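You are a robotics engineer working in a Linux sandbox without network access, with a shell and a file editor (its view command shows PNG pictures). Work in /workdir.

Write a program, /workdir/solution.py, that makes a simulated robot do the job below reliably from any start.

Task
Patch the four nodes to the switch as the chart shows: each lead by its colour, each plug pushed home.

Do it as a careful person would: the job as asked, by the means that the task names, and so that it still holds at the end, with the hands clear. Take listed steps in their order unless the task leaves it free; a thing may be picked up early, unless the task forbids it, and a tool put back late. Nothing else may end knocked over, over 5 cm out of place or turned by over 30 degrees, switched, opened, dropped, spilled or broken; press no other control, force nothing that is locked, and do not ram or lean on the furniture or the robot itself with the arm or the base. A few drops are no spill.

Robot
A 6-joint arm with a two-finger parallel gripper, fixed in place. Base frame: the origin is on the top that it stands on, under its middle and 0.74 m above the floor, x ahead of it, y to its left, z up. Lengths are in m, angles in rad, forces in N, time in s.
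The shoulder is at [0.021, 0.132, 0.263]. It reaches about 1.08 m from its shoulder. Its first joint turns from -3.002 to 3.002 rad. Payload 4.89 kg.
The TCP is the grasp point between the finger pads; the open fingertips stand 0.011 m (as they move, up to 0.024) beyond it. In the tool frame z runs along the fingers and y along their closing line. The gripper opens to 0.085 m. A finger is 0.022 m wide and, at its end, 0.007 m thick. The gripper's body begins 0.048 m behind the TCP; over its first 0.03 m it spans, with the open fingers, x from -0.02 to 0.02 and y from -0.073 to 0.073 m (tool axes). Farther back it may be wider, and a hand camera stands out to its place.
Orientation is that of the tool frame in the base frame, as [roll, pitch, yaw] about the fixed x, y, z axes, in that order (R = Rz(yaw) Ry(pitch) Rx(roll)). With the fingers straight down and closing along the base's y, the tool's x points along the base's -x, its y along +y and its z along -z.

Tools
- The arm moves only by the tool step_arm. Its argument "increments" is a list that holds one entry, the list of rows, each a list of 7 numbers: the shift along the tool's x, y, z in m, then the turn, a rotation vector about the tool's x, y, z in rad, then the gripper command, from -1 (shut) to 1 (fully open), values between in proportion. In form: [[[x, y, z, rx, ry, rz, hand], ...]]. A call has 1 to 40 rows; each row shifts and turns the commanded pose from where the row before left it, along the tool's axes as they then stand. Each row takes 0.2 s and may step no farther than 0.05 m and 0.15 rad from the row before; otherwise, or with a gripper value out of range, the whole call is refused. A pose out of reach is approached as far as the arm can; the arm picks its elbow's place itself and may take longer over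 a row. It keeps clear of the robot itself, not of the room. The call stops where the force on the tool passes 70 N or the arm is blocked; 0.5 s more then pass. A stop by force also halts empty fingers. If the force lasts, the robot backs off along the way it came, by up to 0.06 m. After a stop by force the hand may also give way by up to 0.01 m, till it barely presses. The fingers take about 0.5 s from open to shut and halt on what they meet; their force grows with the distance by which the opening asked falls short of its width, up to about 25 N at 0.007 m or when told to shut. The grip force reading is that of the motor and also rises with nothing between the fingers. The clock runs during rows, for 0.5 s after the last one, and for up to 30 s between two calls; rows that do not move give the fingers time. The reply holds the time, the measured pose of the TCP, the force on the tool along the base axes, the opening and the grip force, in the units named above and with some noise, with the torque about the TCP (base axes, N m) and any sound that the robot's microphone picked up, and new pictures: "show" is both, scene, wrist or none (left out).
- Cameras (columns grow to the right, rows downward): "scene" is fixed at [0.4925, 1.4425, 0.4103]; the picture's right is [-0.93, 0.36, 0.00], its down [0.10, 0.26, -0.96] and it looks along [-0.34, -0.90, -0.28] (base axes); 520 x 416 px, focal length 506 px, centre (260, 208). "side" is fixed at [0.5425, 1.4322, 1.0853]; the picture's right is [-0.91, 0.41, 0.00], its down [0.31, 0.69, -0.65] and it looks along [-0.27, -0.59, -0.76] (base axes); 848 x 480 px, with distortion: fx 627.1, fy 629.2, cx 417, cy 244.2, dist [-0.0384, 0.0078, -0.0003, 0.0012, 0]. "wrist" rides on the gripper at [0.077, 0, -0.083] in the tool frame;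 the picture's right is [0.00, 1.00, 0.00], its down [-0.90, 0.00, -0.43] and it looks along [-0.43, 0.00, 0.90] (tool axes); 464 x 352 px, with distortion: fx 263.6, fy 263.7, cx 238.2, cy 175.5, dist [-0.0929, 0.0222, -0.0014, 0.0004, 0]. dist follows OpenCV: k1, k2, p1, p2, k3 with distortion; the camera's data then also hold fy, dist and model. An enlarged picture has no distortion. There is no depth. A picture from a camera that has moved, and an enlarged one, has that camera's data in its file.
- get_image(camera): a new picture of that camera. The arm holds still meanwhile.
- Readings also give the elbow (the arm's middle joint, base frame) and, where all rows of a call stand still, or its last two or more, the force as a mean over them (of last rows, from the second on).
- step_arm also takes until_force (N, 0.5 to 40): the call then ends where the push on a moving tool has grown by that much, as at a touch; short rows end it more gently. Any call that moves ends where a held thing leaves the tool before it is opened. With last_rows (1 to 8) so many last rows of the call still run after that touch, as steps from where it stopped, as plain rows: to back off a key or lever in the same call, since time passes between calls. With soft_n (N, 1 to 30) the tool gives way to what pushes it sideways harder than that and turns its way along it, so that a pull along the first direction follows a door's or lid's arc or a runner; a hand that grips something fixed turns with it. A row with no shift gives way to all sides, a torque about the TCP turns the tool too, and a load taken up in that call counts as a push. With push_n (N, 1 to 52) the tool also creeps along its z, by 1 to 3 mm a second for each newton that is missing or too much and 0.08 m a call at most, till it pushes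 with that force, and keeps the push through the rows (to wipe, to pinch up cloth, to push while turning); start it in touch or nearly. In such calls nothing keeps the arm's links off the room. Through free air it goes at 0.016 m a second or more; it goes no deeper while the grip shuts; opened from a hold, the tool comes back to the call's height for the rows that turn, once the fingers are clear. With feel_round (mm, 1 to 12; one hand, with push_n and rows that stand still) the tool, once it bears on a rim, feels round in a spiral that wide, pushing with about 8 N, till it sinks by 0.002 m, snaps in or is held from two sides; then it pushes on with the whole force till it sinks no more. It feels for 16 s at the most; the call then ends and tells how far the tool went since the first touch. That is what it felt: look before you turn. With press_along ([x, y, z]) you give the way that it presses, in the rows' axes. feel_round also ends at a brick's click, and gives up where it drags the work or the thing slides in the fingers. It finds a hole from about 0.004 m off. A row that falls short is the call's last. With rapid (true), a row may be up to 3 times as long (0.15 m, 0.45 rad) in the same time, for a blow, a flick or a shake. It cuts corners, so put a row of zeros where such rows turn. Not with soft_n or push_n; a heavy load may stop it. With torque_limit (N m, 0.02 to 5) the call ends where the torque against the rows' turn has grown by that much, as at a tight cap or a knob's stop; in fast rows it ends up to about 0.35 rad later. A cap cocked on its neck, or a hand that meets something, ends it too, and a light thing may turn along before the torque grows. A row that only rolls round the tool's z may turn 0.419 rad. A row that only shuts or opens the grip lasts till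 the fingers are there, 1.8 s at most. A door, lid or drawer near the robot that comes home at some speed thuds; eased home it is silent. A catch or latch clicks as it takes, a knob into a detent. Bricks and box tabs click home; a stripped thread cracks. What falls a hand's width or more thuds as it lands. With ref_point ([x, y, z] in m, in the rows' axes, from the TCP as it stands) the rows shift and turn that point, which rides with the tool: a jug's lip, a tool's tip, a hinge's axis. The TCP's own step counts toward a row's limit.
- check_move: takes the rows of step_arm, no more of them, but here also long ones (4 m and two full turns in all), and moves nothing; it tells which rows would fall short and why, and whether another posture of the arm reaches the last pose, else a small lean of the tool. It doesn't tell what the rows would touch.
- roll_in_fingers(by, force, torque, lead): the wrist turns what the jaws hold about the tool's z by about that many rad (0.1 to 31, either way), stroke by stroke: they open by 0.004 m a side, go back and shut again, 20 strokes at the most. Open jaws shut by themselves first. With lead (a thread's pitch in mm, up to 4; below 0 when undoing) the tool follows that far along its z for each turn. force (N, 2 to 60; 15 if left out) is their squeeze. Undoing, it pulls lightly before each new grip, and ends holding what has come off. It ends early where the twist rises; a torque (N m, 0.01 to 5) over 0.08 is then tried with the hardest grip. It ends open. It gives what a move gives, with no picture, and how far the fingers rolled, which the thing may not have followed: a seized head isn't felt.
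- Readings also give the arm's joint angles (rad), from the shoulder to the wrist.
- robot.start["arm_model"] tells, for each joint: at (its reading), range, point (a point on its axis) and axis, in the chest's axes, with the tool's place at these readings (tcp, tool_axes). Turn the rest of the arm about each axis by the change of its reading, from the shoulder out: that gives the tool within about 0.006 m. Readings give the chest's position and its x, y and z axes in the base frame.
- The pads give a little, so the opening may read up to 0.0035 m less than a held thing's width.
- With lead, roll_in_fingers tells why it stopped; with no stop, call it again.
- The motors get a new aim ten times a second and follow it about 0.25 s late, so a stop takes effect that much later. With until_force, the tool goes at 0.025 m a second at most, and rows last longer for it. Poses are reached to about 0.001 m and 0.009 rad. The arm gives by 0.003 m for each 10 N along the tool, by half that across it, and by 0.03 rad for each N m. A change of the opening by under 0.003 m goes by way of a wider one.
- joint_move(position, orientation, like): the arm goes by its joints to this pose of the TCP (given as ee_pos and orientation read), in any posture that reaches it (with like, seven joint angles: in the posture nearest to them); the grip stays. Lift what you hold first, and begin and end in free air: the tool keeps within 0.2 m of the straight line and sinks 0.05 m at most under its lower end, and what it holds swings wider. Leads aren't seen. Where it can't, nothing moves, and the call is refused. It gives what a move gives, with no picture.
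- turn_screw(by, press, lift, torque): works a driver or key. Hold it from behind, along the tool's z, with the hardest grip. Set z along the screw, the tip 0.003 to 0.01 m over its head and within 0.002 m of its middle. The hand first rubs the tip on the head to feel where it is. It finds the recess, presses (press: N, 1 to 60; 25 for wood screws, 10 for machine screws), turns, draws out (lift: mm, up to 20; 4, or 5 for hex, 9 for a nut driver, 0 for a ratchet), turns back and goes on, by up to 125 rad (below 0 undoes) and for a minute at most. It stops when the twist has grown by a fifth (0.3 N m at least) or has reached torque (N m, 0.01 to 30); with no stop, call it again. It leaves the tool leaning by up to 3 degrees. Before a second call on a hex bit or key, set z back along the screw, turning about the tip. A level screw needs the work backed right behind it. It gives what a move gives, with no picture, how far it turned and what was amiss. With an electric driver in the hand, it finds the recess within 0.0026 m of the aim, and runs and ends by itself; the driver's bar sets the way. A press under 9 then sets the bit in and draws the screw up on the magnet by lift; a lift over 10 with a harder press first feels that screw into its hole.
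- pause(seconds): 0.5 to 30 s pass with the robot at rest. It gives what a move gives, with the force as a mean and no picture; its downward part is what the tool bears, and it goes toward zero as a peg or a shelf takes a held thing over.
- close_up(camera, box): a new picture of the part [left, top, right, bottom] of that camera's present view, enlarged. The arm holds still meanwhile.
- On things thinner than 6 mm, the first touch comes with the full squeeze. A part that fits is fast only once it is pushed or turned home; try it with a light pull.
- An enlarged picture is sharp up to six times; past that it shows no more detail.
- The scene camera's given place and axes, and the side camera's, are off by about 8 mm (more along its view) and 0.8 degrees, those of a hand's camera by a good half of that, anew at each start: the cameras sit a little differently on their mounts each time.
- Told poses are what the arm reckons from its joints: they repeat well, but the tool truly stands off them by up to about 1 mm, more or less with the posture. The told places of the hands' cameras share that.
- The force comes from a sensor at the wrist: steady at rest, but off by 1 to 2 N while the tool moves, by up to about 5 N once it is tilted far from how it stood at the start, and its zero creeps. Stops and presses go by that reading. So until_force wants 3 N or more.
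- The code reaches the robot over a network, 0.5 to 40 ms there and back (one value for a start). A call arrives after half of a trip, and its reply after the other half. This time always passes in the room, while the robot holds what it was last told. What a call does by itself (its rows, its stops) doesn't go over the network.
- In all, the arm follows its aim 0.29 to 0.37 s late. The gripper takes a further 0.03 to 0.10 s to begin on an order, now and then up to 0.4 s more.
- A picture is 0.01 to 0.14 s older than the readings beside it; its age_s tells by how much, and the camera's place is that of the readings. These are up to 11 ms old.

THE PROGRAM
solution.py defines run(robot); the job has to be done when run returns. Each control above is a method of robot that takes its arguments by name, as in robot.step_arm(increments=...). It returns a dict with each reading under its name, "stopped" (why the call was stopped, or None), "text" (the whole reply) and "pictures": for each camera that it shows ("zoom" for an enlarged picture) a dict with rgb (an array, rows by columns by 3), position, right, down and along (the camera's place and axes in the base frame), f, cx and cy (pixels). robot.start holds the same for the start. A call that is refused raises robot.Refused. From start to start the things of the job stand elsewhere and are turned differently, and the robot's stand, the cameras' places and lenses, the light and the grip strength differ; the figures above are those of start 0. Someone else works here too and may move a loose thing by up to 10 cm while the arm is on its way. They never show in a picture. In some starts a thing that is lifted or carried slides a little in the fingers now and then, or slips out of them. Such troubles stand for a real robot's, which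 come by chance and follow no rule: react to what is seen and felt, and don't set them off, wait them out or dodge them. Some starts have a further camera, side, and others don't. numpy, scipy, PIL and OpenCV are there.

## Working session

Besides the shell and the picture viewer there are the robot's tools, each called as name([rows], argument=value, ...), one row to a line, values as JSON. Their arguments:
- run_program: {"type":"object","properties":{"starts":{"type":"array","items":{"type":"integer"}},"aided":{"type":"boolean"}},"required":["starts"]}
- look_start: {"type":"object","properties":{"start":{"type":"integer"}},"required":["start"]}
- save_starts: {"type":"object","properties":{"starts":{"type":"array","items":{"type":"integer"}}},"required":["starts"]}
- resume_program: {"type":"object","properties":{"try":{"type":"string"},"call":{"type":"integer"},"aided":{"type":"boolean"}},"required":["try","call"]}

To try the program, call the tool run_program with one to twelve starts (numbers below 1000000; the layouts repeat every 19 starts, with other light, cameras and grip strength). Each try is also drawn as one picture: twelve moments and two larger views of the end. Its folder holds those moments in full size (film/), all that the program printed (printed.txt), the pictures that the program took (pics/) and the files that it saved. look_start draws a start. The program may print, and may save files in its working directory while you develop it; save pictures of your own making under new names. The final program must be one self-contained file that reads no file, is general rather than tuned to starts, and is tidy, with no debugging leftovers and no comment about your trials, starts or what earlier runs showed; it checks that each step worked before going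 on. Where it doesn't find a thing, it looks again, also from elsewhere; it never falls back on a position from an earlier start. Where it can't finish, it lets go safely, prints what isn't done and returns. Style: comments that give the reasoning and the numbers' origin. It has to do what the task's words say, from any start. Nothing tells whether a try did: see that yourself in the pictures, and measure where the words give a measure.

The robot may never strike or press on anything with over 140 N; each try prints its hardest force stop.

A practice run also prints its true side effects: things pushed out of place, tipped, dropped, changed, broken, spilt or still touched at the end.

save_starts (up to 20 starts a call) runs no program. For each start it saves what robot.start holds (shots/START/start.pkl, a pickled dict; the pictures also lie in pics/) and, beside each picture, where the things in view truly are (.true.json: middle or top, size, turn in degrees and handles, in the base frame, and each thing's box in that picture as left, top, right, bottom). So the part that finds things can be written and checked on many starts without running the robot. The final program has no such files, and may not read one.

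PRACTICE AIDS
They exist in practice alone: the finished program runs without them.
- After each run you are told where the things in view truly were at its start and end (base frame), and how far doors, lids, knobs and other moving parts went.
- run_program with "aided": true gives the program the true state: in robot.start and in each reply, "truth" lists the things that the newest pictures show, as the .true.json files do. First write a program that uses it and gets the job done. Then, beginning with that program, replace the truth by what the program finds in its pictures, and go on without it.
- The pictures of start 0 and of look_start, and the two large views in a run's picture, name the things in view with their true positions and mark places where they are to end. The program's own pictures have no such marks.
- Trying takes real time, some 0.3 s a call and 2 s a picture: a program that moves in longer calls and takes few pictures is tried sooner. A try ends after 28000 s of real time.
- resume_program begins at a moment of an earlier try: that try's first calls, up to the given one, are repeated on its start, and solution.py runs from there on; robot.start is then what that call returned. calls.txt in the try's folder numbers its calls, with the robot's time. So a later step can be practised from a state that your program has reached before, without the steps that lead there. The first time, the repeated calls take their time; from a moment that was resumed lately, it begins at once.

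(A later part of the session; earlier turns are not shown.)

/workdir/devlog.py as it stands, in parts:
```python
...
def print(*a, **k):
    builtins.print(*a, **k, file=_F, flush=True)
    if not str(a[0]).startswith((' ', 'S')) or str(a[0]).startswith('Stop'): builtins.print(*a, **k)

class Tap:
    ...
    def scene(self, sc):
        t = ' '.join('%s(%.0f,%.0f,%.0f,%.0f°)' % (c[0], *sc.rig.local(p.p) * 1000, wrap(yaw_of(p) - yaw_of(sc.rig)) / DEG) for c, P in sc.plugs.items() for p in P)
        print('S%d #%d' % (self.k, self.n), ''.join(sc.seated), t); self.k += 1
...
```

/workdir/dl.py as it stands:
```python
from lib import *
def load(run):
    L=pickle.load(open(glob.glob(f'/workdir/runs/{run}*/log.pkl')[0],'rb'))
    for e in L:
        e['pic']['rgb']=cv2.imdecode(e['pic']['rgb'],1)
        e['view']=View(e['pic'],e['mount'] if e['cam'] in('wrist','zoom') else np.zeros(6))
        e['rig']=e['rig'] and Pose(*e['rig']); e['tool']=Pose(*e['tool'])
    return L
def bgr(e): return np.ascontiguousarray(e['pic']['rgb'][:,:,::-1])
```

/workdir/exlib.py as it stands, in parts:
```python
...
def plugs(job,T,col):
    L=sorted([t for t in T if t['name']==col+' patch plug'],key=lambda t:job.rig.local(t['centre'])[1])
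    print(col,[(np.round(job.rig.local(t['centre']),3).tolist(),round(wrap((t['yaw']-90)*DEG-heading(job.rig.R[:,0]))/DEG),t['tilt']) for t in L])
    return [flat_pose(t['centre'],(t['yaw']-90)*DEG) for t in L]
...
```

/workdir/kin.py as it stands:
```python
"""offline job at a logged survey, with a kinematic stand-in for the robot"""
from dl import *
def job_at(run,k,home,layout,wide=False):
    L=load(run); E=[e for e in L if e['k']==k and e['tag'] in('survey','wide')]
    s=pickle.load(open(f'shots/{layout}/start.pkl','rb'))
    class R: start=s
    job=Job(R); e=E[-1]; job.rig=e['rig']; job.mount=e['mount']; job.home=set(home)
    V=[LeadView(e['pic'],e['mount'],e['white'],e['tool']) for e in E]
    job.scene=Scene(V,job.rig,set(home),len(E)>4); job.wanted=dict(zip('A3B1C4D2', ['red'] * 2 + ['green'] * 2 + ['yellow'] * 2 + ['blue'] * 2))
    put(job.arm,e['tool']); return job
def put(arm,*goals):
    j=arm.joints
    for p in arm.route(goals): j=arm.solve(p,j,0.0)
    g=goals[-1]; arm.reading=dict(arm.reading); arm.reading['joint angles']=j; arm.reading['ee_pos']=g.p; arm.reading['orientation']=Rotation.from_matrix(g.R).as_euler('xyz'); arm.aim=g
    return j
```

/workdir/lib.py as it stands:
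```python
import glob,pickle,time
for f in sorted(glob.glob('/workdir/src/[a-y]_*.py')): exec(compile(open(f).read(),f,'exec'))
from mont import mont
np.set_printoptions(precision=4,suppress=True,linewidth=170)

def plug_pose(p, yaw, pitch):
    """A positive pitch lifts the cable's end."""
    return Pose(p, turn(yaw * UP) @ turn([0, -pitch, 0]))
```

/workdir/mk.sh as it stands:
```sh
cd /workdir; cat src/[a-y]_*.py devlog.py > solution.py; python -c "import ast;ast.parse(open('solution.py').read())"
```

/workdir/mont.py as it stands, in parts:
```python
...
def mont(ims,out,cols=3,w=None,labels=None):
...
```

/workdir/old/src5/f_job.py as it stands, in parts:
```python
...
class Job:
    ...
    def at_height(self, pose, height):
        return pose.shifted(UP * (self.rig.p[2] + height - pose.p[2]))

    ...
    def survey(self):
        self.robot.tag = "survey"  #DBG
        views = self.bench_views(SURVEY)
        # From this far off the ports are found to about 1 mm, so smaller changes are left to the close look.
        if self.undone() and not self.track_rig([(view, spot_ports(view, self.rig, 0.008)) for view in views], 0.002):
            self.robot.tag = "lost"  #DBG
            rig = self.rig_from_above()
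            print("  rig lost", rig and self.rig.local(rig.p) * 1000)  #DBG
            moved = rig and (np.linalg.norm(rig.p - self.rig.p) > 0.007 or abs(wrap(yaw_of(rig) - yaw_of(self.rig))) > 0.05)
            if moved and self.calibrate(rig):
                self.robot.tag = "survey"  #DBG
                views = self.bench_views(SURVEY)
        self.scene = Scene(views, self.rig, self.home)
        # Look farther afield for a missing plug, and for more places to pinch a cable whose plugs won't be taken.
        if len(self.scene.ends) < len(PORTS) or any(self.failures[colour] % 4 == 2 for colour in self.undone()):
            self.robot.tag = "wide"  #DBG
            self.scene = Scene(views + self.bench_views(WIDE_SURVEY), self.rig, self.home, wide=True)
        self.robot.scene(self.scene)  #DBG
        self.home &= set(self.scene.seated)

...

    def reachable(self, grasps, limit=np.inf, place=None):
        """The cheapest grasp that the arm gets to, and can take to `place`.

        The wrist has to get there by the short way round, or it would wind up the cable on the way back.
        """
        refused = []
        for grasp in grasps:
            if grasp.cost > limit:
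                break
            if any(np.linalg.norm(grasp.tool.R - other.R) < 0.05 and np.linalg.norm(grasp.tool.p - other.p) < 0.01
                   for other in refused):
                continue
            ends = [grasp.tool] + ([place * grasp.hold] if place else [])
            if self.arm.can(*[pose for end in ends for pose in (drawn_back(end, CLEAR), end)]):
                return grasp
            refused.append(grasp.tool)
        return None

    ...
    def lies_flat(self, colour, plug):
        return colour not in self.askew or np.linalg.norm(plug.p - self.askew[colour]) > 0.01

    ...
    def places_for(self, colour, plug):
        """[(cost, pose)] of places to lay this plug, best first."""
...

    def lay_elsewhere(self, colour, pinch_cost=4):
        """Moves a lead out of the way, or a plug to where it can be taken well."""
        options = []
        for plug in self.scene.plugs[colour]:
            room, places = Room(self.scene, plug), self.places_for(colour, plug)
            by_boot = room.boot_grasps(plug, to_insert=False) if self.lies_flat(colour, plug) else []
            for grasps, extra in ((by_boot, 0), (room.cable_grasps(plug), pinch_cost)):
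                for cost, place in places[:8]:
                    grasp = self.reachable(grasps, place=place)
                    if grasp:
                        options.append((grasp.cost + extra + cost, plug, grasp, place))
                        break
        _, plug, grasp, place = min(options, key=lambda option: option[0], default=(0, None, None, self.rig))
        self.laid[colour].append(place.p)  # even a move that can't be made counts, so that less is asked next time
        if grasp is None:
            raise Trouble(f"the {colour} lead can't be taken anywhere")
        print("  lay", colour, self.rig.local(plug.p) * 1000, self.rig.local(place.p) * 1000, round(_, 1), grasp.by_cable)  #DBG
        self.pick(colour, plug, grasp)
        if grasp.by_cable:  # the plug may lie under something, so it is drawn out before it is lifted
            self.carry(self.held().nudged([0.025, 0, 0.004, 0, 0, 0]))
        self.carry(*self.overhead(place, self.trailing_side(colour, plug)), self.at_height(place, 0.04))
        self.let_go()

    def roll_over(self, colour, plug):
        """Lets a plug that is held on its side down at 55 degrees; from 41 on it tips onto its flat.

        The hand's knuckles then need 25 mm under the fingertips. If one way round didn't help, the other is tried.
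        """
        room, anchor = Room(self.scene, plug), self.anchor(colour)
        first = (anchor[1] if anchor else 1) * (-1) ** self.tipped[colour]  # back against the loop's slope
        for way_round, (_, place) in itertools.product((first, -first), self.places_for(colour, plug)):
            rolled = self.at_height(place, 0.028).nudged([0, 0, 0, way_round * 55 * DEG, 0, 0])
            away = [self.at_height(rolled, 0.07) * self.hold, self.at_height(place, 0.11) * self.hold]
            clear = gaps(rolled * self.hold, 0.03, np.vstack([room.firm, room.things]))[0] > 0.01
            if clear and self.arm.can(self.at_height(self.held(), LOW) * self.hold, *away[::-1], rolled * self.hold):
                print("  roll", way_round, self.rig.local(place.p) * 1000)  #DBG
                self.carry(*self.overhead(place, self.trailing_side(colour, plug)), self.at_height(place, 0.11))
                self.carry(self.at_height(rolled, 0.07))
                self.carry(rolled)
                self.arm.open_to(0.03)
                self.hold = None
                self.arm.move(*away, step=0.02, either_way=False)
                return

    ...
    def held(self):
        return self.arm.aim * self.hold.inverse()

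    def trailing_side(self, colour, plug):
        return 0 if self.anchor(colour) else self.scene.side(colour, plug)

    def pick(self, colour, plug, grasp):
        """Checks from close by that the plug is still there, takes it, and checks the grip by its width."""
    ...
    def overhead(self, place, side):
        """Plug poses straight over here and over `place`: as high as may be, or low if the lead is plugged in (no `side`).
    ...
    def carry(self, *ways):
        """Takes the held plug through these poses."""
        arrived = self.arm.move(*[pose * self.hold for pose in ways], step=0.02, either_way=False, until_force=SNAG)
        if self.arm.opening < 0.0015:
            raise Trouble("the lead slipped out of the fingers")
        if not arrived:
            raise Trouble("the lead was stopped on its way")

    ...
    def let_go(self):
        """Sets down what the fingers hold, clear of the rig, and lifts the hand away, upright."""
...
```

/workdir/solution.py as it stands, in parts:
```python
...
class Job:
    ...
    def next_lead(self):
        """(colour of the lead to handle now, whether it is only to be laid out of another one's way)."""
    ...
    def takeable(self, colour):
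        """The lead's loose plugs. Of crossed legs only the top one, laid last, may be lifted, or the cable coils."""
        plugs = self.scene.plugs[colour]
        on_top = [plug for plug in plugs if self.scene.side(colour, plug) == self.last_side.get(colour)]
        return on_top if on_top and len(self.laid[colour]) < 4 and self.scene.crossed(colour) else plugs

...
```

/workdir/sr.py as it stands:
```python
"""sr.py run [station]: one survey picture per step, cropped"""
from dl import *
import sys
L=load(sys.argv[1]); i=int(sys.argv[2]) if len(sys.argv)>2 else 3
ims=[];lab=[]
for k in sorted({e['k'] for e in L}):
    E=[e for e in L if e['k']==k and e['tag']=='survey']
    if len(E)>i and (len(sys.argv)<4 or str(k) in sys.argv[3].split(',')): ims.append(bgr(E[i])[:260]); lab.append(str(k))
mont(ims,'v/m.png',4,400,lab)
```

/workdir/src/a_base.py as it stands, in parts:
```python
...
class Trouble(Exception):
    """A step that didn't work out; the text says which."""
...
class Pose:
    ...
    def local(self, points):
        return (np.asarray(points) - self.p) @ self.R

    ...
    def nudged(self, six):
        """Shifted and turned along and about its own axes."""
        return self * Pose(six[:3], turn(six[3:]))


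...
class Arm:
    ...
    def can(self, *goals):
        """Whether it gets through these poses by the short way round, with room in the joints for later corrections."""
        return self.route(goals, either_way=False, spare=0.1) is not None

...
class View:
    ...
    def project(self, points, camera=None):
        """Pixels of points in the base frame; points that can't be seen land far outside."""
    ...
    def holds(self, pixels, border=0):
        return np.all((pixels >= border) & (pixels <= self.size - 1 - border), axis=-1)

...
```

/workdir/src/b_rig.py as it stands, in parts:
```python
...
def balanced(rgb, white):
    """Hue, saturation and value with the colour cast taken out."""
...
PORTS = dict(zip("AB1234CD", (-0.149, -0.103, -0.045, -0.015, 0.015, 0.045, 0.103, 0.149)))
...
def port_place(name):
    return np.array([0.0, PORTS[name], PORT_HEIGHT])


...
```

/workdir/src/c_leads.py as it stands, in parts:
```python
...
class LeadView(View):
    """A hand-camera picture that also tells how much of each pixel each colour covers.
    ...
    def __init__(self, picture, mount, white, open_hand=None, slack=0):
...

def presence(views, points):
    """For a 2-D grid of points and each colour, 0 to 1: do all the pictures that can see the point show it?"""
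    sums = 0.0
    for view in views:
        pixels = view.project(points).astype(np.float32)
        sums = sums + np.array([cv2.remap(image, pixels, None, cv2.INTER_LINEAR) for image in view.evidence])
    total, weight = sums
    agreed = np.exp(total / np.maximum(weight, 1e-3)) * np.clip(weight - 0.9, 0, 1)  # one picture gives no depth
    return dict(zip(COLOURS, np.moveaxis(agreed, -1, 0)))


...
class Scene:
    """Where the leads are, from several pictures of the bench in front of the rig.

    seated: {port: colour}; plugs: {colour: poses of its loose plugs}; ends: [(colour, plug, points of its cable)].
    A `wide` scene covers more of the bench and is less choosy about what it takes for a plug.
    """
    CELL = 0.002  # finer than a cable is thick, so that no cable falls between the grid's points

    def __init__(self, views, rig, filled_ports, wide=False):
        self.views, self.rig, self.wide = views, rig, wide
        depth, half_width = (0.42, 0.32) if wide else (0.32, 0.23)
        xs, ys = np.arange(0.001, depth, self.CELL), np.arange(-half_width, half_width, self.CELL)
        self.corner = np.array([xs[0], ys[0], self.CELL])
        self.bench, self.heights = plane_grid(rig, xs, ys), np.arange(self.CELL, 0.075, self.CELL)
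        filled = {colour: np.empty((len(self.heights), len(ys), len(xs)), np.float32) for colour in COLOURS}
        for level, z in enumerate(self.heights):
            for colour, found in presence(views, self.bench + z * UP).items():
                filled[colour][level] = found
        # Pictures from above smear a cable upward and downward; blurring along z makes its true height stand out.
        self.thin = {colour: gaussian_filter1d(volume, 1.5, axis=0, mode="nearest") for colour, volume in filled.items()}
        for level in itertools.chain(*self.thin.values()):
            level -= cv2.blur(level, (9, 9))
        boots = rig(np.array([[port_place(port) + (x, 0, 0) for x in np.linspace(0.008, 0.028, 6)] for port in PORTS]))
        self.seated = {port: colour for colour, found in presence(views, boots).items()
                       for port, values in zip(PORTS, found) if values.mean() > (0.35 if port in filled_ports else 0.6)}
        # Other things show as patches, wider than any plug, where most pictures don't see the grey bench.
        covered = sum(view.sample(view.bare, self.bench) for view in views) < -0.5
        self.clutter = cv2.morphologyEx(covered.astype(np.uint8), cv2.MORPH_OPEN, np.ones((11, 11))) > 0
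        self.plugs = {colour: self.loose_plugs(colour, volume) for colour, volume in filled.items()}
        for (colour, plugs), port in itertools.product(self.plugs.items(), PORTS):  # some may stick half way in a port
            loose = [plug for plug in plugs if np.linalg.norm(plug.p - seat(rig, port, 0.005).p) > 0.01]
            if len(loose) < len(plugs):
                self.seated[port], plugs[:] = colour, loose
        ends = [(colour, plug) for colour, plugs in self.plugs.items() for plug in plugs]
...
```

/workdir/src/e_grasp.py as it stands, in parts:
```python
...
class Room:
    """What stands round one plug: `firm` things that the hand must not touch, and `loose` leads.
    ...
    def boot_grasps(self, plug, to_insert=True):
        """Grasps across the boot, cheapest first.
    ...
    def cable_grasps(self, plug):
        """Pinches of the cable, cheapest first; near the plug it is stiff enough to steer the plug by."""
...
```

View /workdir/v/m.png

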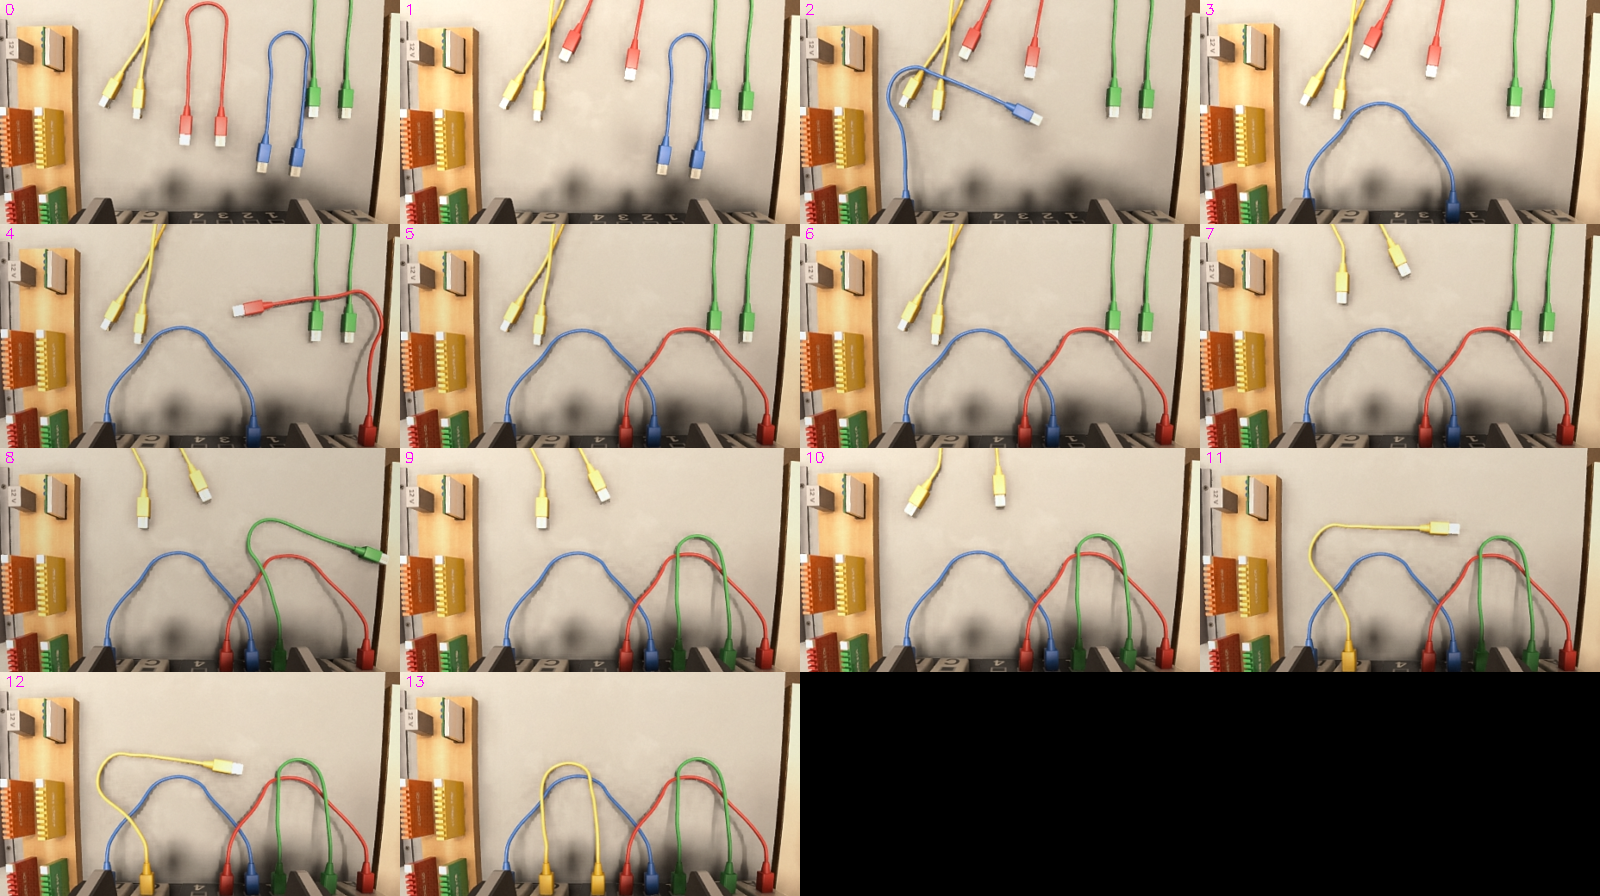

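```bash
cd /workdir; grep -B4 -A3 'push.*False' runs/026_start393/details.txt | cut -c1-200; grep -h -B1 -A1 feel runs/026*/details.txt | cut -c1-200; grep -h -A3 'lay.*True' runs/026*/details.txt | cut -c1-220
```

```text
  push 14/-0 11/1 9/4 8/4 6/3 5/8 4/10 4/12 0/9 True [0.5 0.  0.1] pull -5.0 0.3
S7 #260 A32D y(206,81,6,20°) y(190,153,6,6°) g(142,-107,6,4°) g(144,-149,6,5°)
  next blue False {('blue', 'red')} 
  above [-1.  -0.6  0.7] -1 0 0.012 False  gentle 0.0155  cost 0 grip 0.0148 [0.6 1.5 1. ]
  push 2/7 1/9 1/10 0/14 -2/14 -3/13 -5/14 -7/13 False [-6.8  0.4  0.9] pull -6.4 0.5
  rig /B14C/4C/ [-1.4  1.1 -7.7  1. ]S8 #292 A32D y(212,76,6,18°) y(198,148,6,5°) g(144,-111,6,3°) g(146,-153,6,4°)
  next green False {('blue', 'red')} 
  first green 1 [100. -80.  70.] 1:0 1:1 1:0 1:1 1:1 1:2 B:6 B:6 B:4 B:6 B:3 B:6
   [176 stop: stopped in row 2: it sank and bears again, or is held from two sides; ]
  push 14/0 12/2 11/9 feel 5/3 5/9 4/11 3/13 0/10 True [ 0.1  1.5 -1.3] pull -4.7 0.3
S5 #195 A3D y(202,84,6,20°) y(190,153,6,8°) g(144,-106,6,5°) g(147,-148,6,5°) b(210,-5,6,77°)
--
   [301 stop: stopped in row 2: it sank and bears again, or is held from two sides; ]
  push 14/0 13/5 13/8 feel 6/3 5/10 3/12 2/10 True [1.8 0.3 0.7] pull -4.7 0.3
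  rig /4/4C/ [-1.7  0.1 -0.1  0.1]S8 #318 A3B12D y(200,81,6,18°) y(189,153,6,8°)
--
   [359 stop: stopped in row 2: it sank and bears again, or is held from two sides; ]
  push 13/-0 12/3 11/10 feel 6/3 5/9 5/11 4/12 2/10 0/12 True [ 0.5  0.2 -1.5] pull -6.1 0.4
S10 #379 A34C12D g(172,-178,6,89°)
--
   [391 stop: stopped in row 2: it sank and bears again, or is held from two sides; ]
  push 15/2 14/9 feel 6/3 6/9 5/10 3/9 1/9 True [ 1.4 -0.5  0.9] pull -4.8 0.3
S12 #410 A34B12D y(62,160,6,-39°)
  lay yellow [186.9 121.    6. ] [190.  132.5   6. ] 4.7 True
  cost 0.6 grip 0.0031 [ 0.5  0.2 -0.4]
  heights [90, 290, 290]S11 #409 A3B12D y(230,33,6,25°) y(193,135,6,-0°)
  next yellow False {('green', 'red'), ('blue', 'red')} 
--
  lay yellow [219.5  48.    6. ] [215.   47.5   6. ] -9.4 True
  cost 0.6 grip 0.0029 [ 0.3 -0.1  0.9]
  heights [240, 165]S10 #371 A3B12D y(214,46,6,3°) y(201,143,6,-34°)
  next yellow False {('red', 'blue'), ('green', 'red')} 
--
  lay yellow [ 66.2 122.5   6. ] [190.  107.5   6. ] 5.8 True
  cost 0.6 grip 0.0027 [0.7 0.3 1.9]
  heights [289]S3 #88  r(49,55,6,2°) r(56,14,6,4°) y(191,105,10,-1°) y(195,75,11,33°) g(191,-97,6,9°) g(214,-170,6,26°) b(190,-55,6,-8°) b(206,8,6,-18°)
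  next red False  ['yellow']
--
  lay yellow [ 62.4 159.9   6. ] [120. 155.   6.] 7.8 True
  cost 3.8 grip 0.0037 [ 0.2 -0.3 -0.1]
  heights [69, 69]S13 #429 A34B12D y(123,155,6,-73°)
  next yellow False {('green', 'red'), ('yellow', 'blue'), ('blue', 'red')} 
```

```bash
cd /workdir; sed -n 18,40p runs/026_start393/details.txt | cut -c1-200; grep -h -B3 -A1 'heights \[289\]' runs/026*/details.txt | cut -c1-200;  python sr.py 026_start393 3 4,5,6,7
```

```text
  rig BC/ [0.2 0.1 0.6 0.1]  hover 3 [-1.4  0.2 -0.5] -1.6 0.021 across 0.5
  push 13/-0 11/2 9/4 7/4 6/5 6/7 5/10 5/11 3/12 1/10 True [ 0.6 -0.2  0.2] pull -6.6 0.3
  rig /B124/4CD/ [-0.6 -0.2 -1.5 -0.2]S4 #152 A3 y(205,82,6,20°) y(189,154,6,7°) g(142,-106,6,4°) g(145,-149,6,6°) b(187,-18,6,25°) b(230,-78,6,39°)
  next blue False  
  first blue D [130.  89.  70.] D:1 D:3 D:-0 D:0 D:0 D:-0 2:2 2:3 2:3 2:5 2:6 2:7
  above [-0.9 -0.   0. ] 0 4 0.021 True  gentle 0.0152  cost 0.0 grip 0.0144 [0.3 0.8 0.8]
  heights [290, 265]  rig 4/ [-0.5 -0.2 -0.8 -0.2]  hover D [-1.1  0.  -1.1] -3.1 0.093 across 0.2
  push 14/0 11/0 9/2 6/3 4/6 4/8 3/10 3/11 -0/10 True [-0.3  0.4 -0.6] pull -6.2 0.3
S5 #193 A3D y(206,82,6,20°) y(190,154,6,7°) g(143,-106,6,5°) g(145,-148,6,5°) b(234,4,6,96°)
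  next blue False {('blue', 'yellow')} 
  lay blue [234.    3.9   6. ] [60. 69.  6.] 0.9 False
  above [ 0.2 -0.1  0. ] 0 4 0.053 True  gentle 0.0152  cost 0.9 grip 0.0144 [1.1 0.7 0.9]
  heights [70, 70]  skip 0.1 0.17 0.19
S6 #220 A3 y(206,83,6,20°) y(190,154,6,6°) g(142,-106,6,4°) g(145,-148,6,5°) b(71,67,6,34°)
  next blue False  
  first blue 2 [70. 45. 70.] 2:-0 2:-0 2:1 2:2 2:3 2:4
  above [ 0.2 -0.7  0. ] 1 0 0.015 True  gentle 0.0148  cost 0.0 grip 0.0144 [-0.2  1.   0.9]
  heights [265, 290, 290]  rig BC/ [ 0.7  0.4 -0.3  0.4]  hover 2 [1.4 0.1 1.2] -0.4 0.033 across 0.1
  push 14/-0 11/1 9/4 8/4 6/3 5/8 4/10 4/12 0/9 True [0.5 0.  0.1] pull -5.0 0.3
S7 #260 A32D y(206,81,6,20°) y(190,153,6,6°) g(142,-107,6,4°) g(144,-149,6,5°)
  next blue False {('blue', 'red')} 
  above [-1.  -0.6  0.7] -1 0 0.012 False  gentle 0.0155  cost 0 grip 0.0148 [0.6 1.5 1. ]
  push 2/7 1/9 1/10 0/14 -2/14 -3/13 -5/14 -7/13 False [-6.8  0.4  0.9] pull -6.4 0.5
  next yellow True {('yellow', 'red')} 
  lay yellow [ 66.2 122.5   6. ] [190.  107.5   6. ] 5.8 True
  cost 0.6 grip 0.0027 [0.7 0.3 1.9]
  heights [289]S3 #88  r(49,55,6,2°) r(56,14,6,4°) y(191,105,10,-1°) y(195,75,11,33°) g(191,-97,6,9°) g(214,-170,6,26°) b(190,-55,6,-8°) b(206,8,6,-18°)
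  next red False  ['yellow']
```

View /workdir/v/m.png

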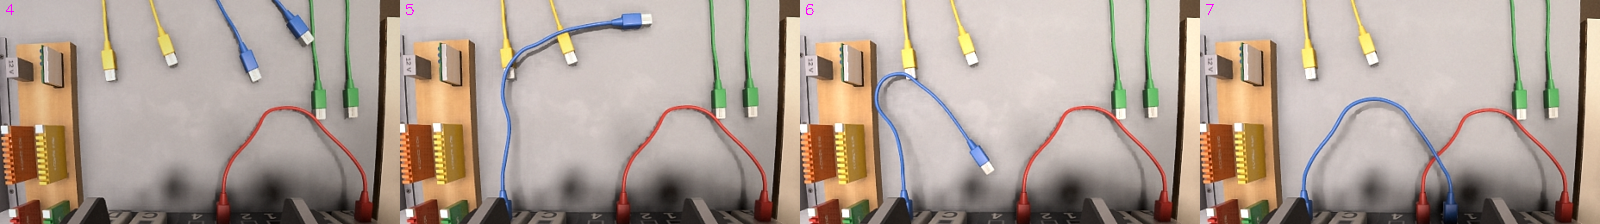

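```bash
cd /workdir; cat > t22.py <<'E'
from dl import *
import sys
for run in sorted(glob.glob('runs/026*')+glob.glob('runs/021*')):
  L=load(run[5:]); out={}
  for k in sorted({e['k'] for e in L}):
    E=[e for e in L if e['k']==k and e['tag']=='survey'][-4:]
    if len(E)<2: continue
    e=E[-1]; rig=e['rig']
    if not e['home']: continue
    V=[LeadView(e['pic'],e['mount'],e['white'],e['tool']) for e in E]
    boots = rig(np.array([[port_place(port) + (x, 0, 0) for x in np.linspace(0.008, 0.028, 6)] for port in PORTS]))
    P=presence(V,boots); W=dict(zip('A3B1C4D2', ['red'] * 2 + ['green'] * 2 + ['yellow'] * 2 + ['blue'] * 2))
    for i,port in enumerate(PORTS):
        if port in e['home']: out.setdefault(port,[]).append(P[W[port]][i].mean())
  print(run[5:],' '.join(f'{p}:{min(v):.2f}/{np.median(v):.2f}' for p,v in sorted(out.items())),flush=True)
E
python t22.py
```

```text
021_start114 1:1.03/1.03 2:1.03/1.03 3:1.03/1.03 4:1.03/1.03 A:1.03/1.03 B:1.03/1.03 C:1.03/1.03 D:1.03/1.03
021_start119 1:1.03/1.03 2:1.03/1.03 3:1.03/1.03 4:1.03/1.03 A:1.03/1.03 B:1.03/1.03 C:1.03/1.03 D:1.03/1.03
021_start123 1:1.03/1.03 2:1.03/1.03 3:1.03/1.03 4:1.03/1.03 A:1.03/1.03 B:1.03/1.03 C:1.03/1.03 D:1.03/1.03
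021_start124 1:1.03/1.03 2:1.03/1.03 3:1.03/1.03 4:1.01/1.02 A:1.03/1.03 B:1.03/1.03 C:1.02/1.02 D:1.03/1.03
021_start126 1:1.03/1.03 2:1.03/1.03 3:1.03/1.03 4:1.03/1.03 A:1.03/1.03 B:1.03/1.03 C:1.03/1.03 D:1.03/1.03
021_start128 1:1.03/1.03 2:1.03/1.03 3:1.03/1.03 4:1.03/1.03 A:1.03/1.03 B:1.03/1.03 C:1.03/1.03 D:1.03/1.03
021_start129 
021_start130 1:1.03/1.03 2:1.03/1.03 3:1.03/1.03 4:1.03/1.03 A:1.03/1.03 B:1.03/1.03 C:1.03/1.03 D:1.03/1.03
021_start131 1:1.03/1.03 2:1.03/1.03 3:1.02/1.03 4:1.03/1.03 A:1.03/1.03 B:1.03/1.03 C:1.03/1.03 D:1.03/1.03
021_start132 1:1.03/1.03 2:1.03/1.03 3:1.03/1.03 4:1.03/1.03 A:1.03/1.03 B:1.03/1.03 C:1.03/1.03 D:1.03/1.03
026_start203 1:1.03/1.03 2:1.03/1.03 3:1.03/1.03 4:1.03/1.03 A:1.03/1.03 B:0.97/0.99 C:1.03/1.03 D:1.03/1.03
026_start380 1:1.03/1.03 2:1.03/1.03 3:1.03/1.03 4:1.03/1.03 A:1.03/1.03 B:1.03/1.03 C:1.03/1.03 D:1.01/1.03
026_start383 1:1.03/1.03 2:1.03/1.03 3:1.03/1.03 4:1.03/1.03 A:1.03/1.03 B:1.03/1.03 C:1.03/1.03 D:1.03/1.03
026_start386 1:1.03/1.03 2:1.03/1.03 3:1.03/1.03 4:1.03/1.03 A:1.03/1.03 B:1.03/1.03 C:1.03/1.03 D:1.03/1.03
026_start389 1:1.01/1.02 2:1.02/1.03 3:1.03/1.03 4:1.03/1.03 A:1.03/1.03 B:1.01/1.02 C:1.03/1.03 D:1.00/1.02
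026_start391 1:1.03/1.03 2:1.03/1.03 3:1.03/1.03 4:1.02/1.02 A:1.03/1.03 B:1.03/1.03 C:0.98/1.03 D:0.82/1.03
026_start392 1:1.03/1.03 2:1.03/1.03 3:1.03/1.03 4:1.03/1.03 A:1.03/1.03 B:1.03/1.03 C:1.03/1.03 D:1.02/1.03
026_start393 1:1.03/1.03 2:1.03/1.03 3:1.03/1.03 4:1.03/1.03 A:1.03/1.03 B:1.02/1.03 C:1.03/1.03 D:0.10/0.68
026_start395 1:1.03/1.03 2:1.03/1.03 3:1.03/1.03 4:1.03/1.03 A:1.03/1.03 B:1.03/1.03 C:1.03/1.03 D:1.03/1.03
026_start397 1:1.03/1.03 2:1.03/1.03 3:1.03/1.03 4:1.03/1.03 A:1.03/1.03 B:1.03/1.03 C:1.03/1.03 D:1.03/1.03
```

```bash
cd /workdir; cat > t23.py <<'E'
from dl import *
L=load('026_start393'); ims=[];lab=[]
for k in (6,5):
  E=[e for e in L if e['k']==k and e['tag']=='survey'][-4:]
  for mode in (0,1):
   for e in E:
    v=LeadView(e['pic'],e['mount'],e['white'],e['tool']); rig=e['rig']
    px=v.project(rig(np.array([port_place('D')+(x,0,0) for x in np.linspace(0.008,0.028,6)])))
    im=bgr(e) if mode==0 else (np.dstack([v.cover['blue'],v.hidden['blue']*0.5,0*v.hidden['blue']])*255).astype(np.uint8)
    c=px.mean(0); im=cv2.resize(cv2.getRectSubPix(im,(60,60),(float(c[0]),float(c[1]))),(300,300),interpolation=cv2.INTER_NEAREST)
    for p in px: cv2.circle(im,tuple(((p-c+30)*5).astype(int)),2,(0,0,255),-1)
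    ims.append(im); lab.append(f'{k} {c.astype(int)}')
    if mode==0:
      h,s,val=balanced(v.rgb,e['white']); q=px.round().astype(int); q=q[v.holds(q)]
      print(k,h[q[:,1],q[:,0]].round(),s[q[:,1],q[:,0]].round(2),val[q[:,1],q[:,0]].round(2))
mont(ims,'v/m.png',8,200,lab)
E
python t23.py
```

```text
6 [] [] []
6 [30. 27. 34.  5. 21. 26.] [0.21 0.19 0.15 0.05 0.07 0.05] [0.14 0.14 0.15 0.17 0.18 0.38]
6 [219. 219. 220. 219. 219. 219.] [0.58 0.55 0.52 0.56 0.58 0.59] [0.9  0.92 0.88 0.9  0.89 0.86]
6 [ 29.  31.  20. 256. 221. 220.] [0.16 0.13 0.11 0.06 0.46 0.42] [0.16 0.16 0.16 0.16 0.26 0.97]
5 [] [] []
5 [28. 33. 27. 31. 33. 27.] [0.2  0.19 0.13 0.06 0.06 0.05] [0.15 0.15 0.16 0.19 0.28 0.4 ]
5 [219. 220. 220. 219. 219. 219.] [0.58 0.55 0.51 0.59 0.58 0.59] [0.89 0.92 0.91 0.85 0.91 0.88]
5 [ 25.  28.  11.  26.  17. 220.] [0.13 0.13 0.14 0.16 0.07 0.45] [0.16 0.16 0.17 0.16 0.16 0.63]
```

View /workdir/v/m.png

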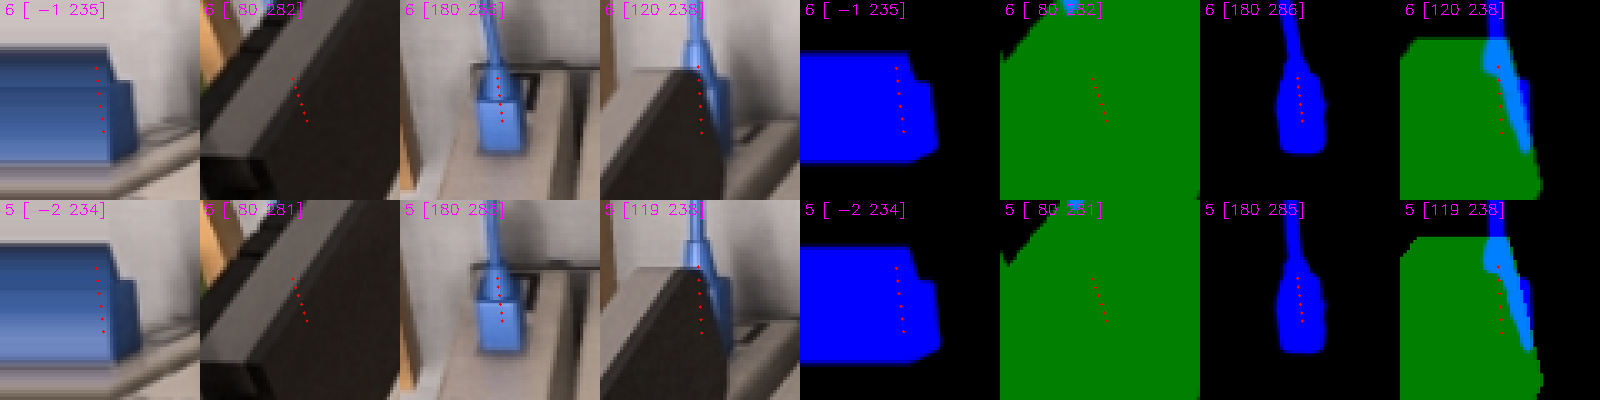

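```bash
cd /workdir; python - <<'E'
def rep(a,b):
    global s
    assert s.count(a)==1,(s.count(a),a)
    s=s.replace(a,b)
p='src/c_leads.py'; s=open(p).read()
rep('''def presence(views, points):
    """For a 2-D grid of points and each colour, 0 to 1: do all the pictures that can see the point show it?"""
''','''def presence(views, points, expected=False):
    """For a 2-D grid of points and each colour, 0 to 1: do all the pictures that can see the point show it?

    One picture gives no depth, so it takes two; but what is `expected` holds till a picture speaks against it.
    """
''')
rep('''    agreed = np.exp(total / np.maximum(weight, 1e-3)) * np.clip(weight - 0.9, 0, 1)  # one picture gives no depth
''','''    agreed = np.exp(total / np.maximum(weight, 0.5)) * (1 if expected else np.clip(weight - 0.9, 0, 1))
''')
rep("def __init__(self, views, rig, filled_ports, wide=False):","def __init__(self, views, rig, latched, wide=False):")
rep('''        self.seated = {port: colour for colour, found in presence(views, boots).items()
                       for port, values in zip(PORTS, found) if values.mean() > (0.35 if port in filled_ports else 0.6)}
''','''        self.seated = {port: colour for expected in (False, True) for colour, found in presence(views, boots, expected).items()
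                       for port, values in zip(PORTS, found)
                       if (values.mean() > 0.35 and latched.get(port) == colour if expected else values.mean() > 0.6)}
''')
rep('''    seated: {port: colour}; plugs: {colour: poses of its loose plugs}; ends: [(colour, plug, points of its cable)].
''','''    latched, seated: {port: colour}, as known before and as seen now; plugs: {colour: poses of its loose plugs};
    ends: [(colour, plug, points of its cable)]; piled: {(colour of a lead, colour of one under it)}.
''')
open(p,'w').write(s)
p='src/f_job.py'; s=open(p).read()
rep('''        self.scene = Scene(views, self.rig, self.home)
''','''        latched = {port: self.wanted[port] for port in self.home}
        self.scene = Scene(views, self.rig, latched)
''')
rep("self.rig, self.home, wide=True)","self.rig, latched, wide=True)")
rep('''    def reachable(self, grasps, limit=np.inf, place=None):
        """The cheapest grasp that the arm gets to, and can take to `place`.
''','''    def reachable(self, grasps, limit=np.inf, places=()):
        """The cheapest grasp that the arm gets to, and can take to these places.
''')
rep("ends = [grasp.tool] + ([place * grasp.hold] if place else [])","ends = [grasp.tool] + [place * grasp.hold for place in places]")
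a=s.index('    def lay_elsewhere(self'); b=s.index('    def roll_over(self')
s=s[:a]+'''    def lay_elsewhere(self, colour, pinch_cost=4):
        """Moves a lead out of the way, or a plug to where it can be taken well.

        A pinched lead hangs straight down; it is let down aslant, so that its other plug lands beside the place.
        """
        options = []
        for plug in self.takeable(colour):
            room, places, side = Room(self.scene, plug), self.places_for(colour, plug), self.trailing_side(colour, plug)
            by_boot = room.boot_grasps(plug, to_insert=False) if self.lies_flat(colour, plug) else []
            for grasps, extra, slant in ((by_boot, 0, 0), (room.cable_grasps(plug), pinch_cost, 0.06 * side)):
                for cost, place in places[:16]:
                    landing = place.nudged([0, slant, 0, 0, 0, 0])
                    grasp = self.reachable(grasps, places=(landing, place))
                    if grasp:
                        options.append((grasp.cost + extra + cost, plug, grasp, side, landing, place))
                        break
        if not options:
            self.laid[colour].append(self.rig.p)  # even a move that can't be made counts, so that less is asked next time
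            raise Trouble(f"the {colour} lead can't be taken anywhere")
        _, plug, grasp, side, landing, place = min(options, key=lambda option: option[0])
        self.laid[colour].append(place.p)
        print("  lay", colour, self.rig.local(plug.p) * 1000, self.rig.local(place.p) * 1000, round(_, 1), grasp.by_cable)  #DBG
        self.pick(colour, plug, grasp)
        drawn_out = self.held().nudged([0.025, 0, 0.004, 0, 0, 0])
        if grasp.by_cable and self.arm.can(drawn_out * self.hold):  # the plug may lie under something
            self.carry(drawn_out)
        self.last_side[colour] = side
        self.carry(*self.overhead(landing, side), self.at_height(place, 0.04))
        self.let_go()

'''+s[b:]
open(p,'w').write(s)
E
sed -i 's/Scene(V,job.rig,set(home),len(E)>4); job.wanted=\(.*\)$/None; job.wanted=\1; job.scene=Scene(V,job.rig,{p:job.wanted[p] for p in home},len(E)>4)/' kin.py
cat > t22.py <<'E'
from kin import *
for run,k,home,lay in (('026_start393',6,'A3D',13),('026_start393',6,'A3D2',13),('026_start393',7,'A3',13),('026_start395',2,'',15)):
    job=job_at(run,k,home,lay); print(job.scene.seated,{c:len(p) for c,p in job.scene.plugs.items()},job.scene.piled,job.next_lead())
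def stop(*a): raise Trouble('x')
job.pick=stop; t=time.time()
try: job.lay_elsewhere('yellow')
except Trouble: print(time.time()-t)
E
python t22.py
```

```text
{'A': 'red', '3': 'red', 'D': 'blue'} {'red': 0, 'yellow': 2, 'green': 2, 'blue': 1} set() ('blue', False)
{'A': 'red', '3': 'red', 'D': 'blue'} {'red': 0, 'yellow': 2, 'green': 2, 'blue': 1} set() ('green', False)
{'A': 'red', '3': 'red', '2': 'blue', 'D': 'blue'} {'red': 0, 'yellow': 2, 'green': 2, 'blue': 0} {('blue', 'red')} ('blue', False)
{} {'red': 2, 'yellow': 2, 'green': 2, 'blue': 2} {('yellow', 'red')} ('yellow', True)
  lay yellow [ 66.1952 122.4749   6.    ] [240.   47.5   6. ] 7.3 True
10.149065017700195
```

```bash
cd /workdir; sh mk.sh
```

```text
(no output)
```

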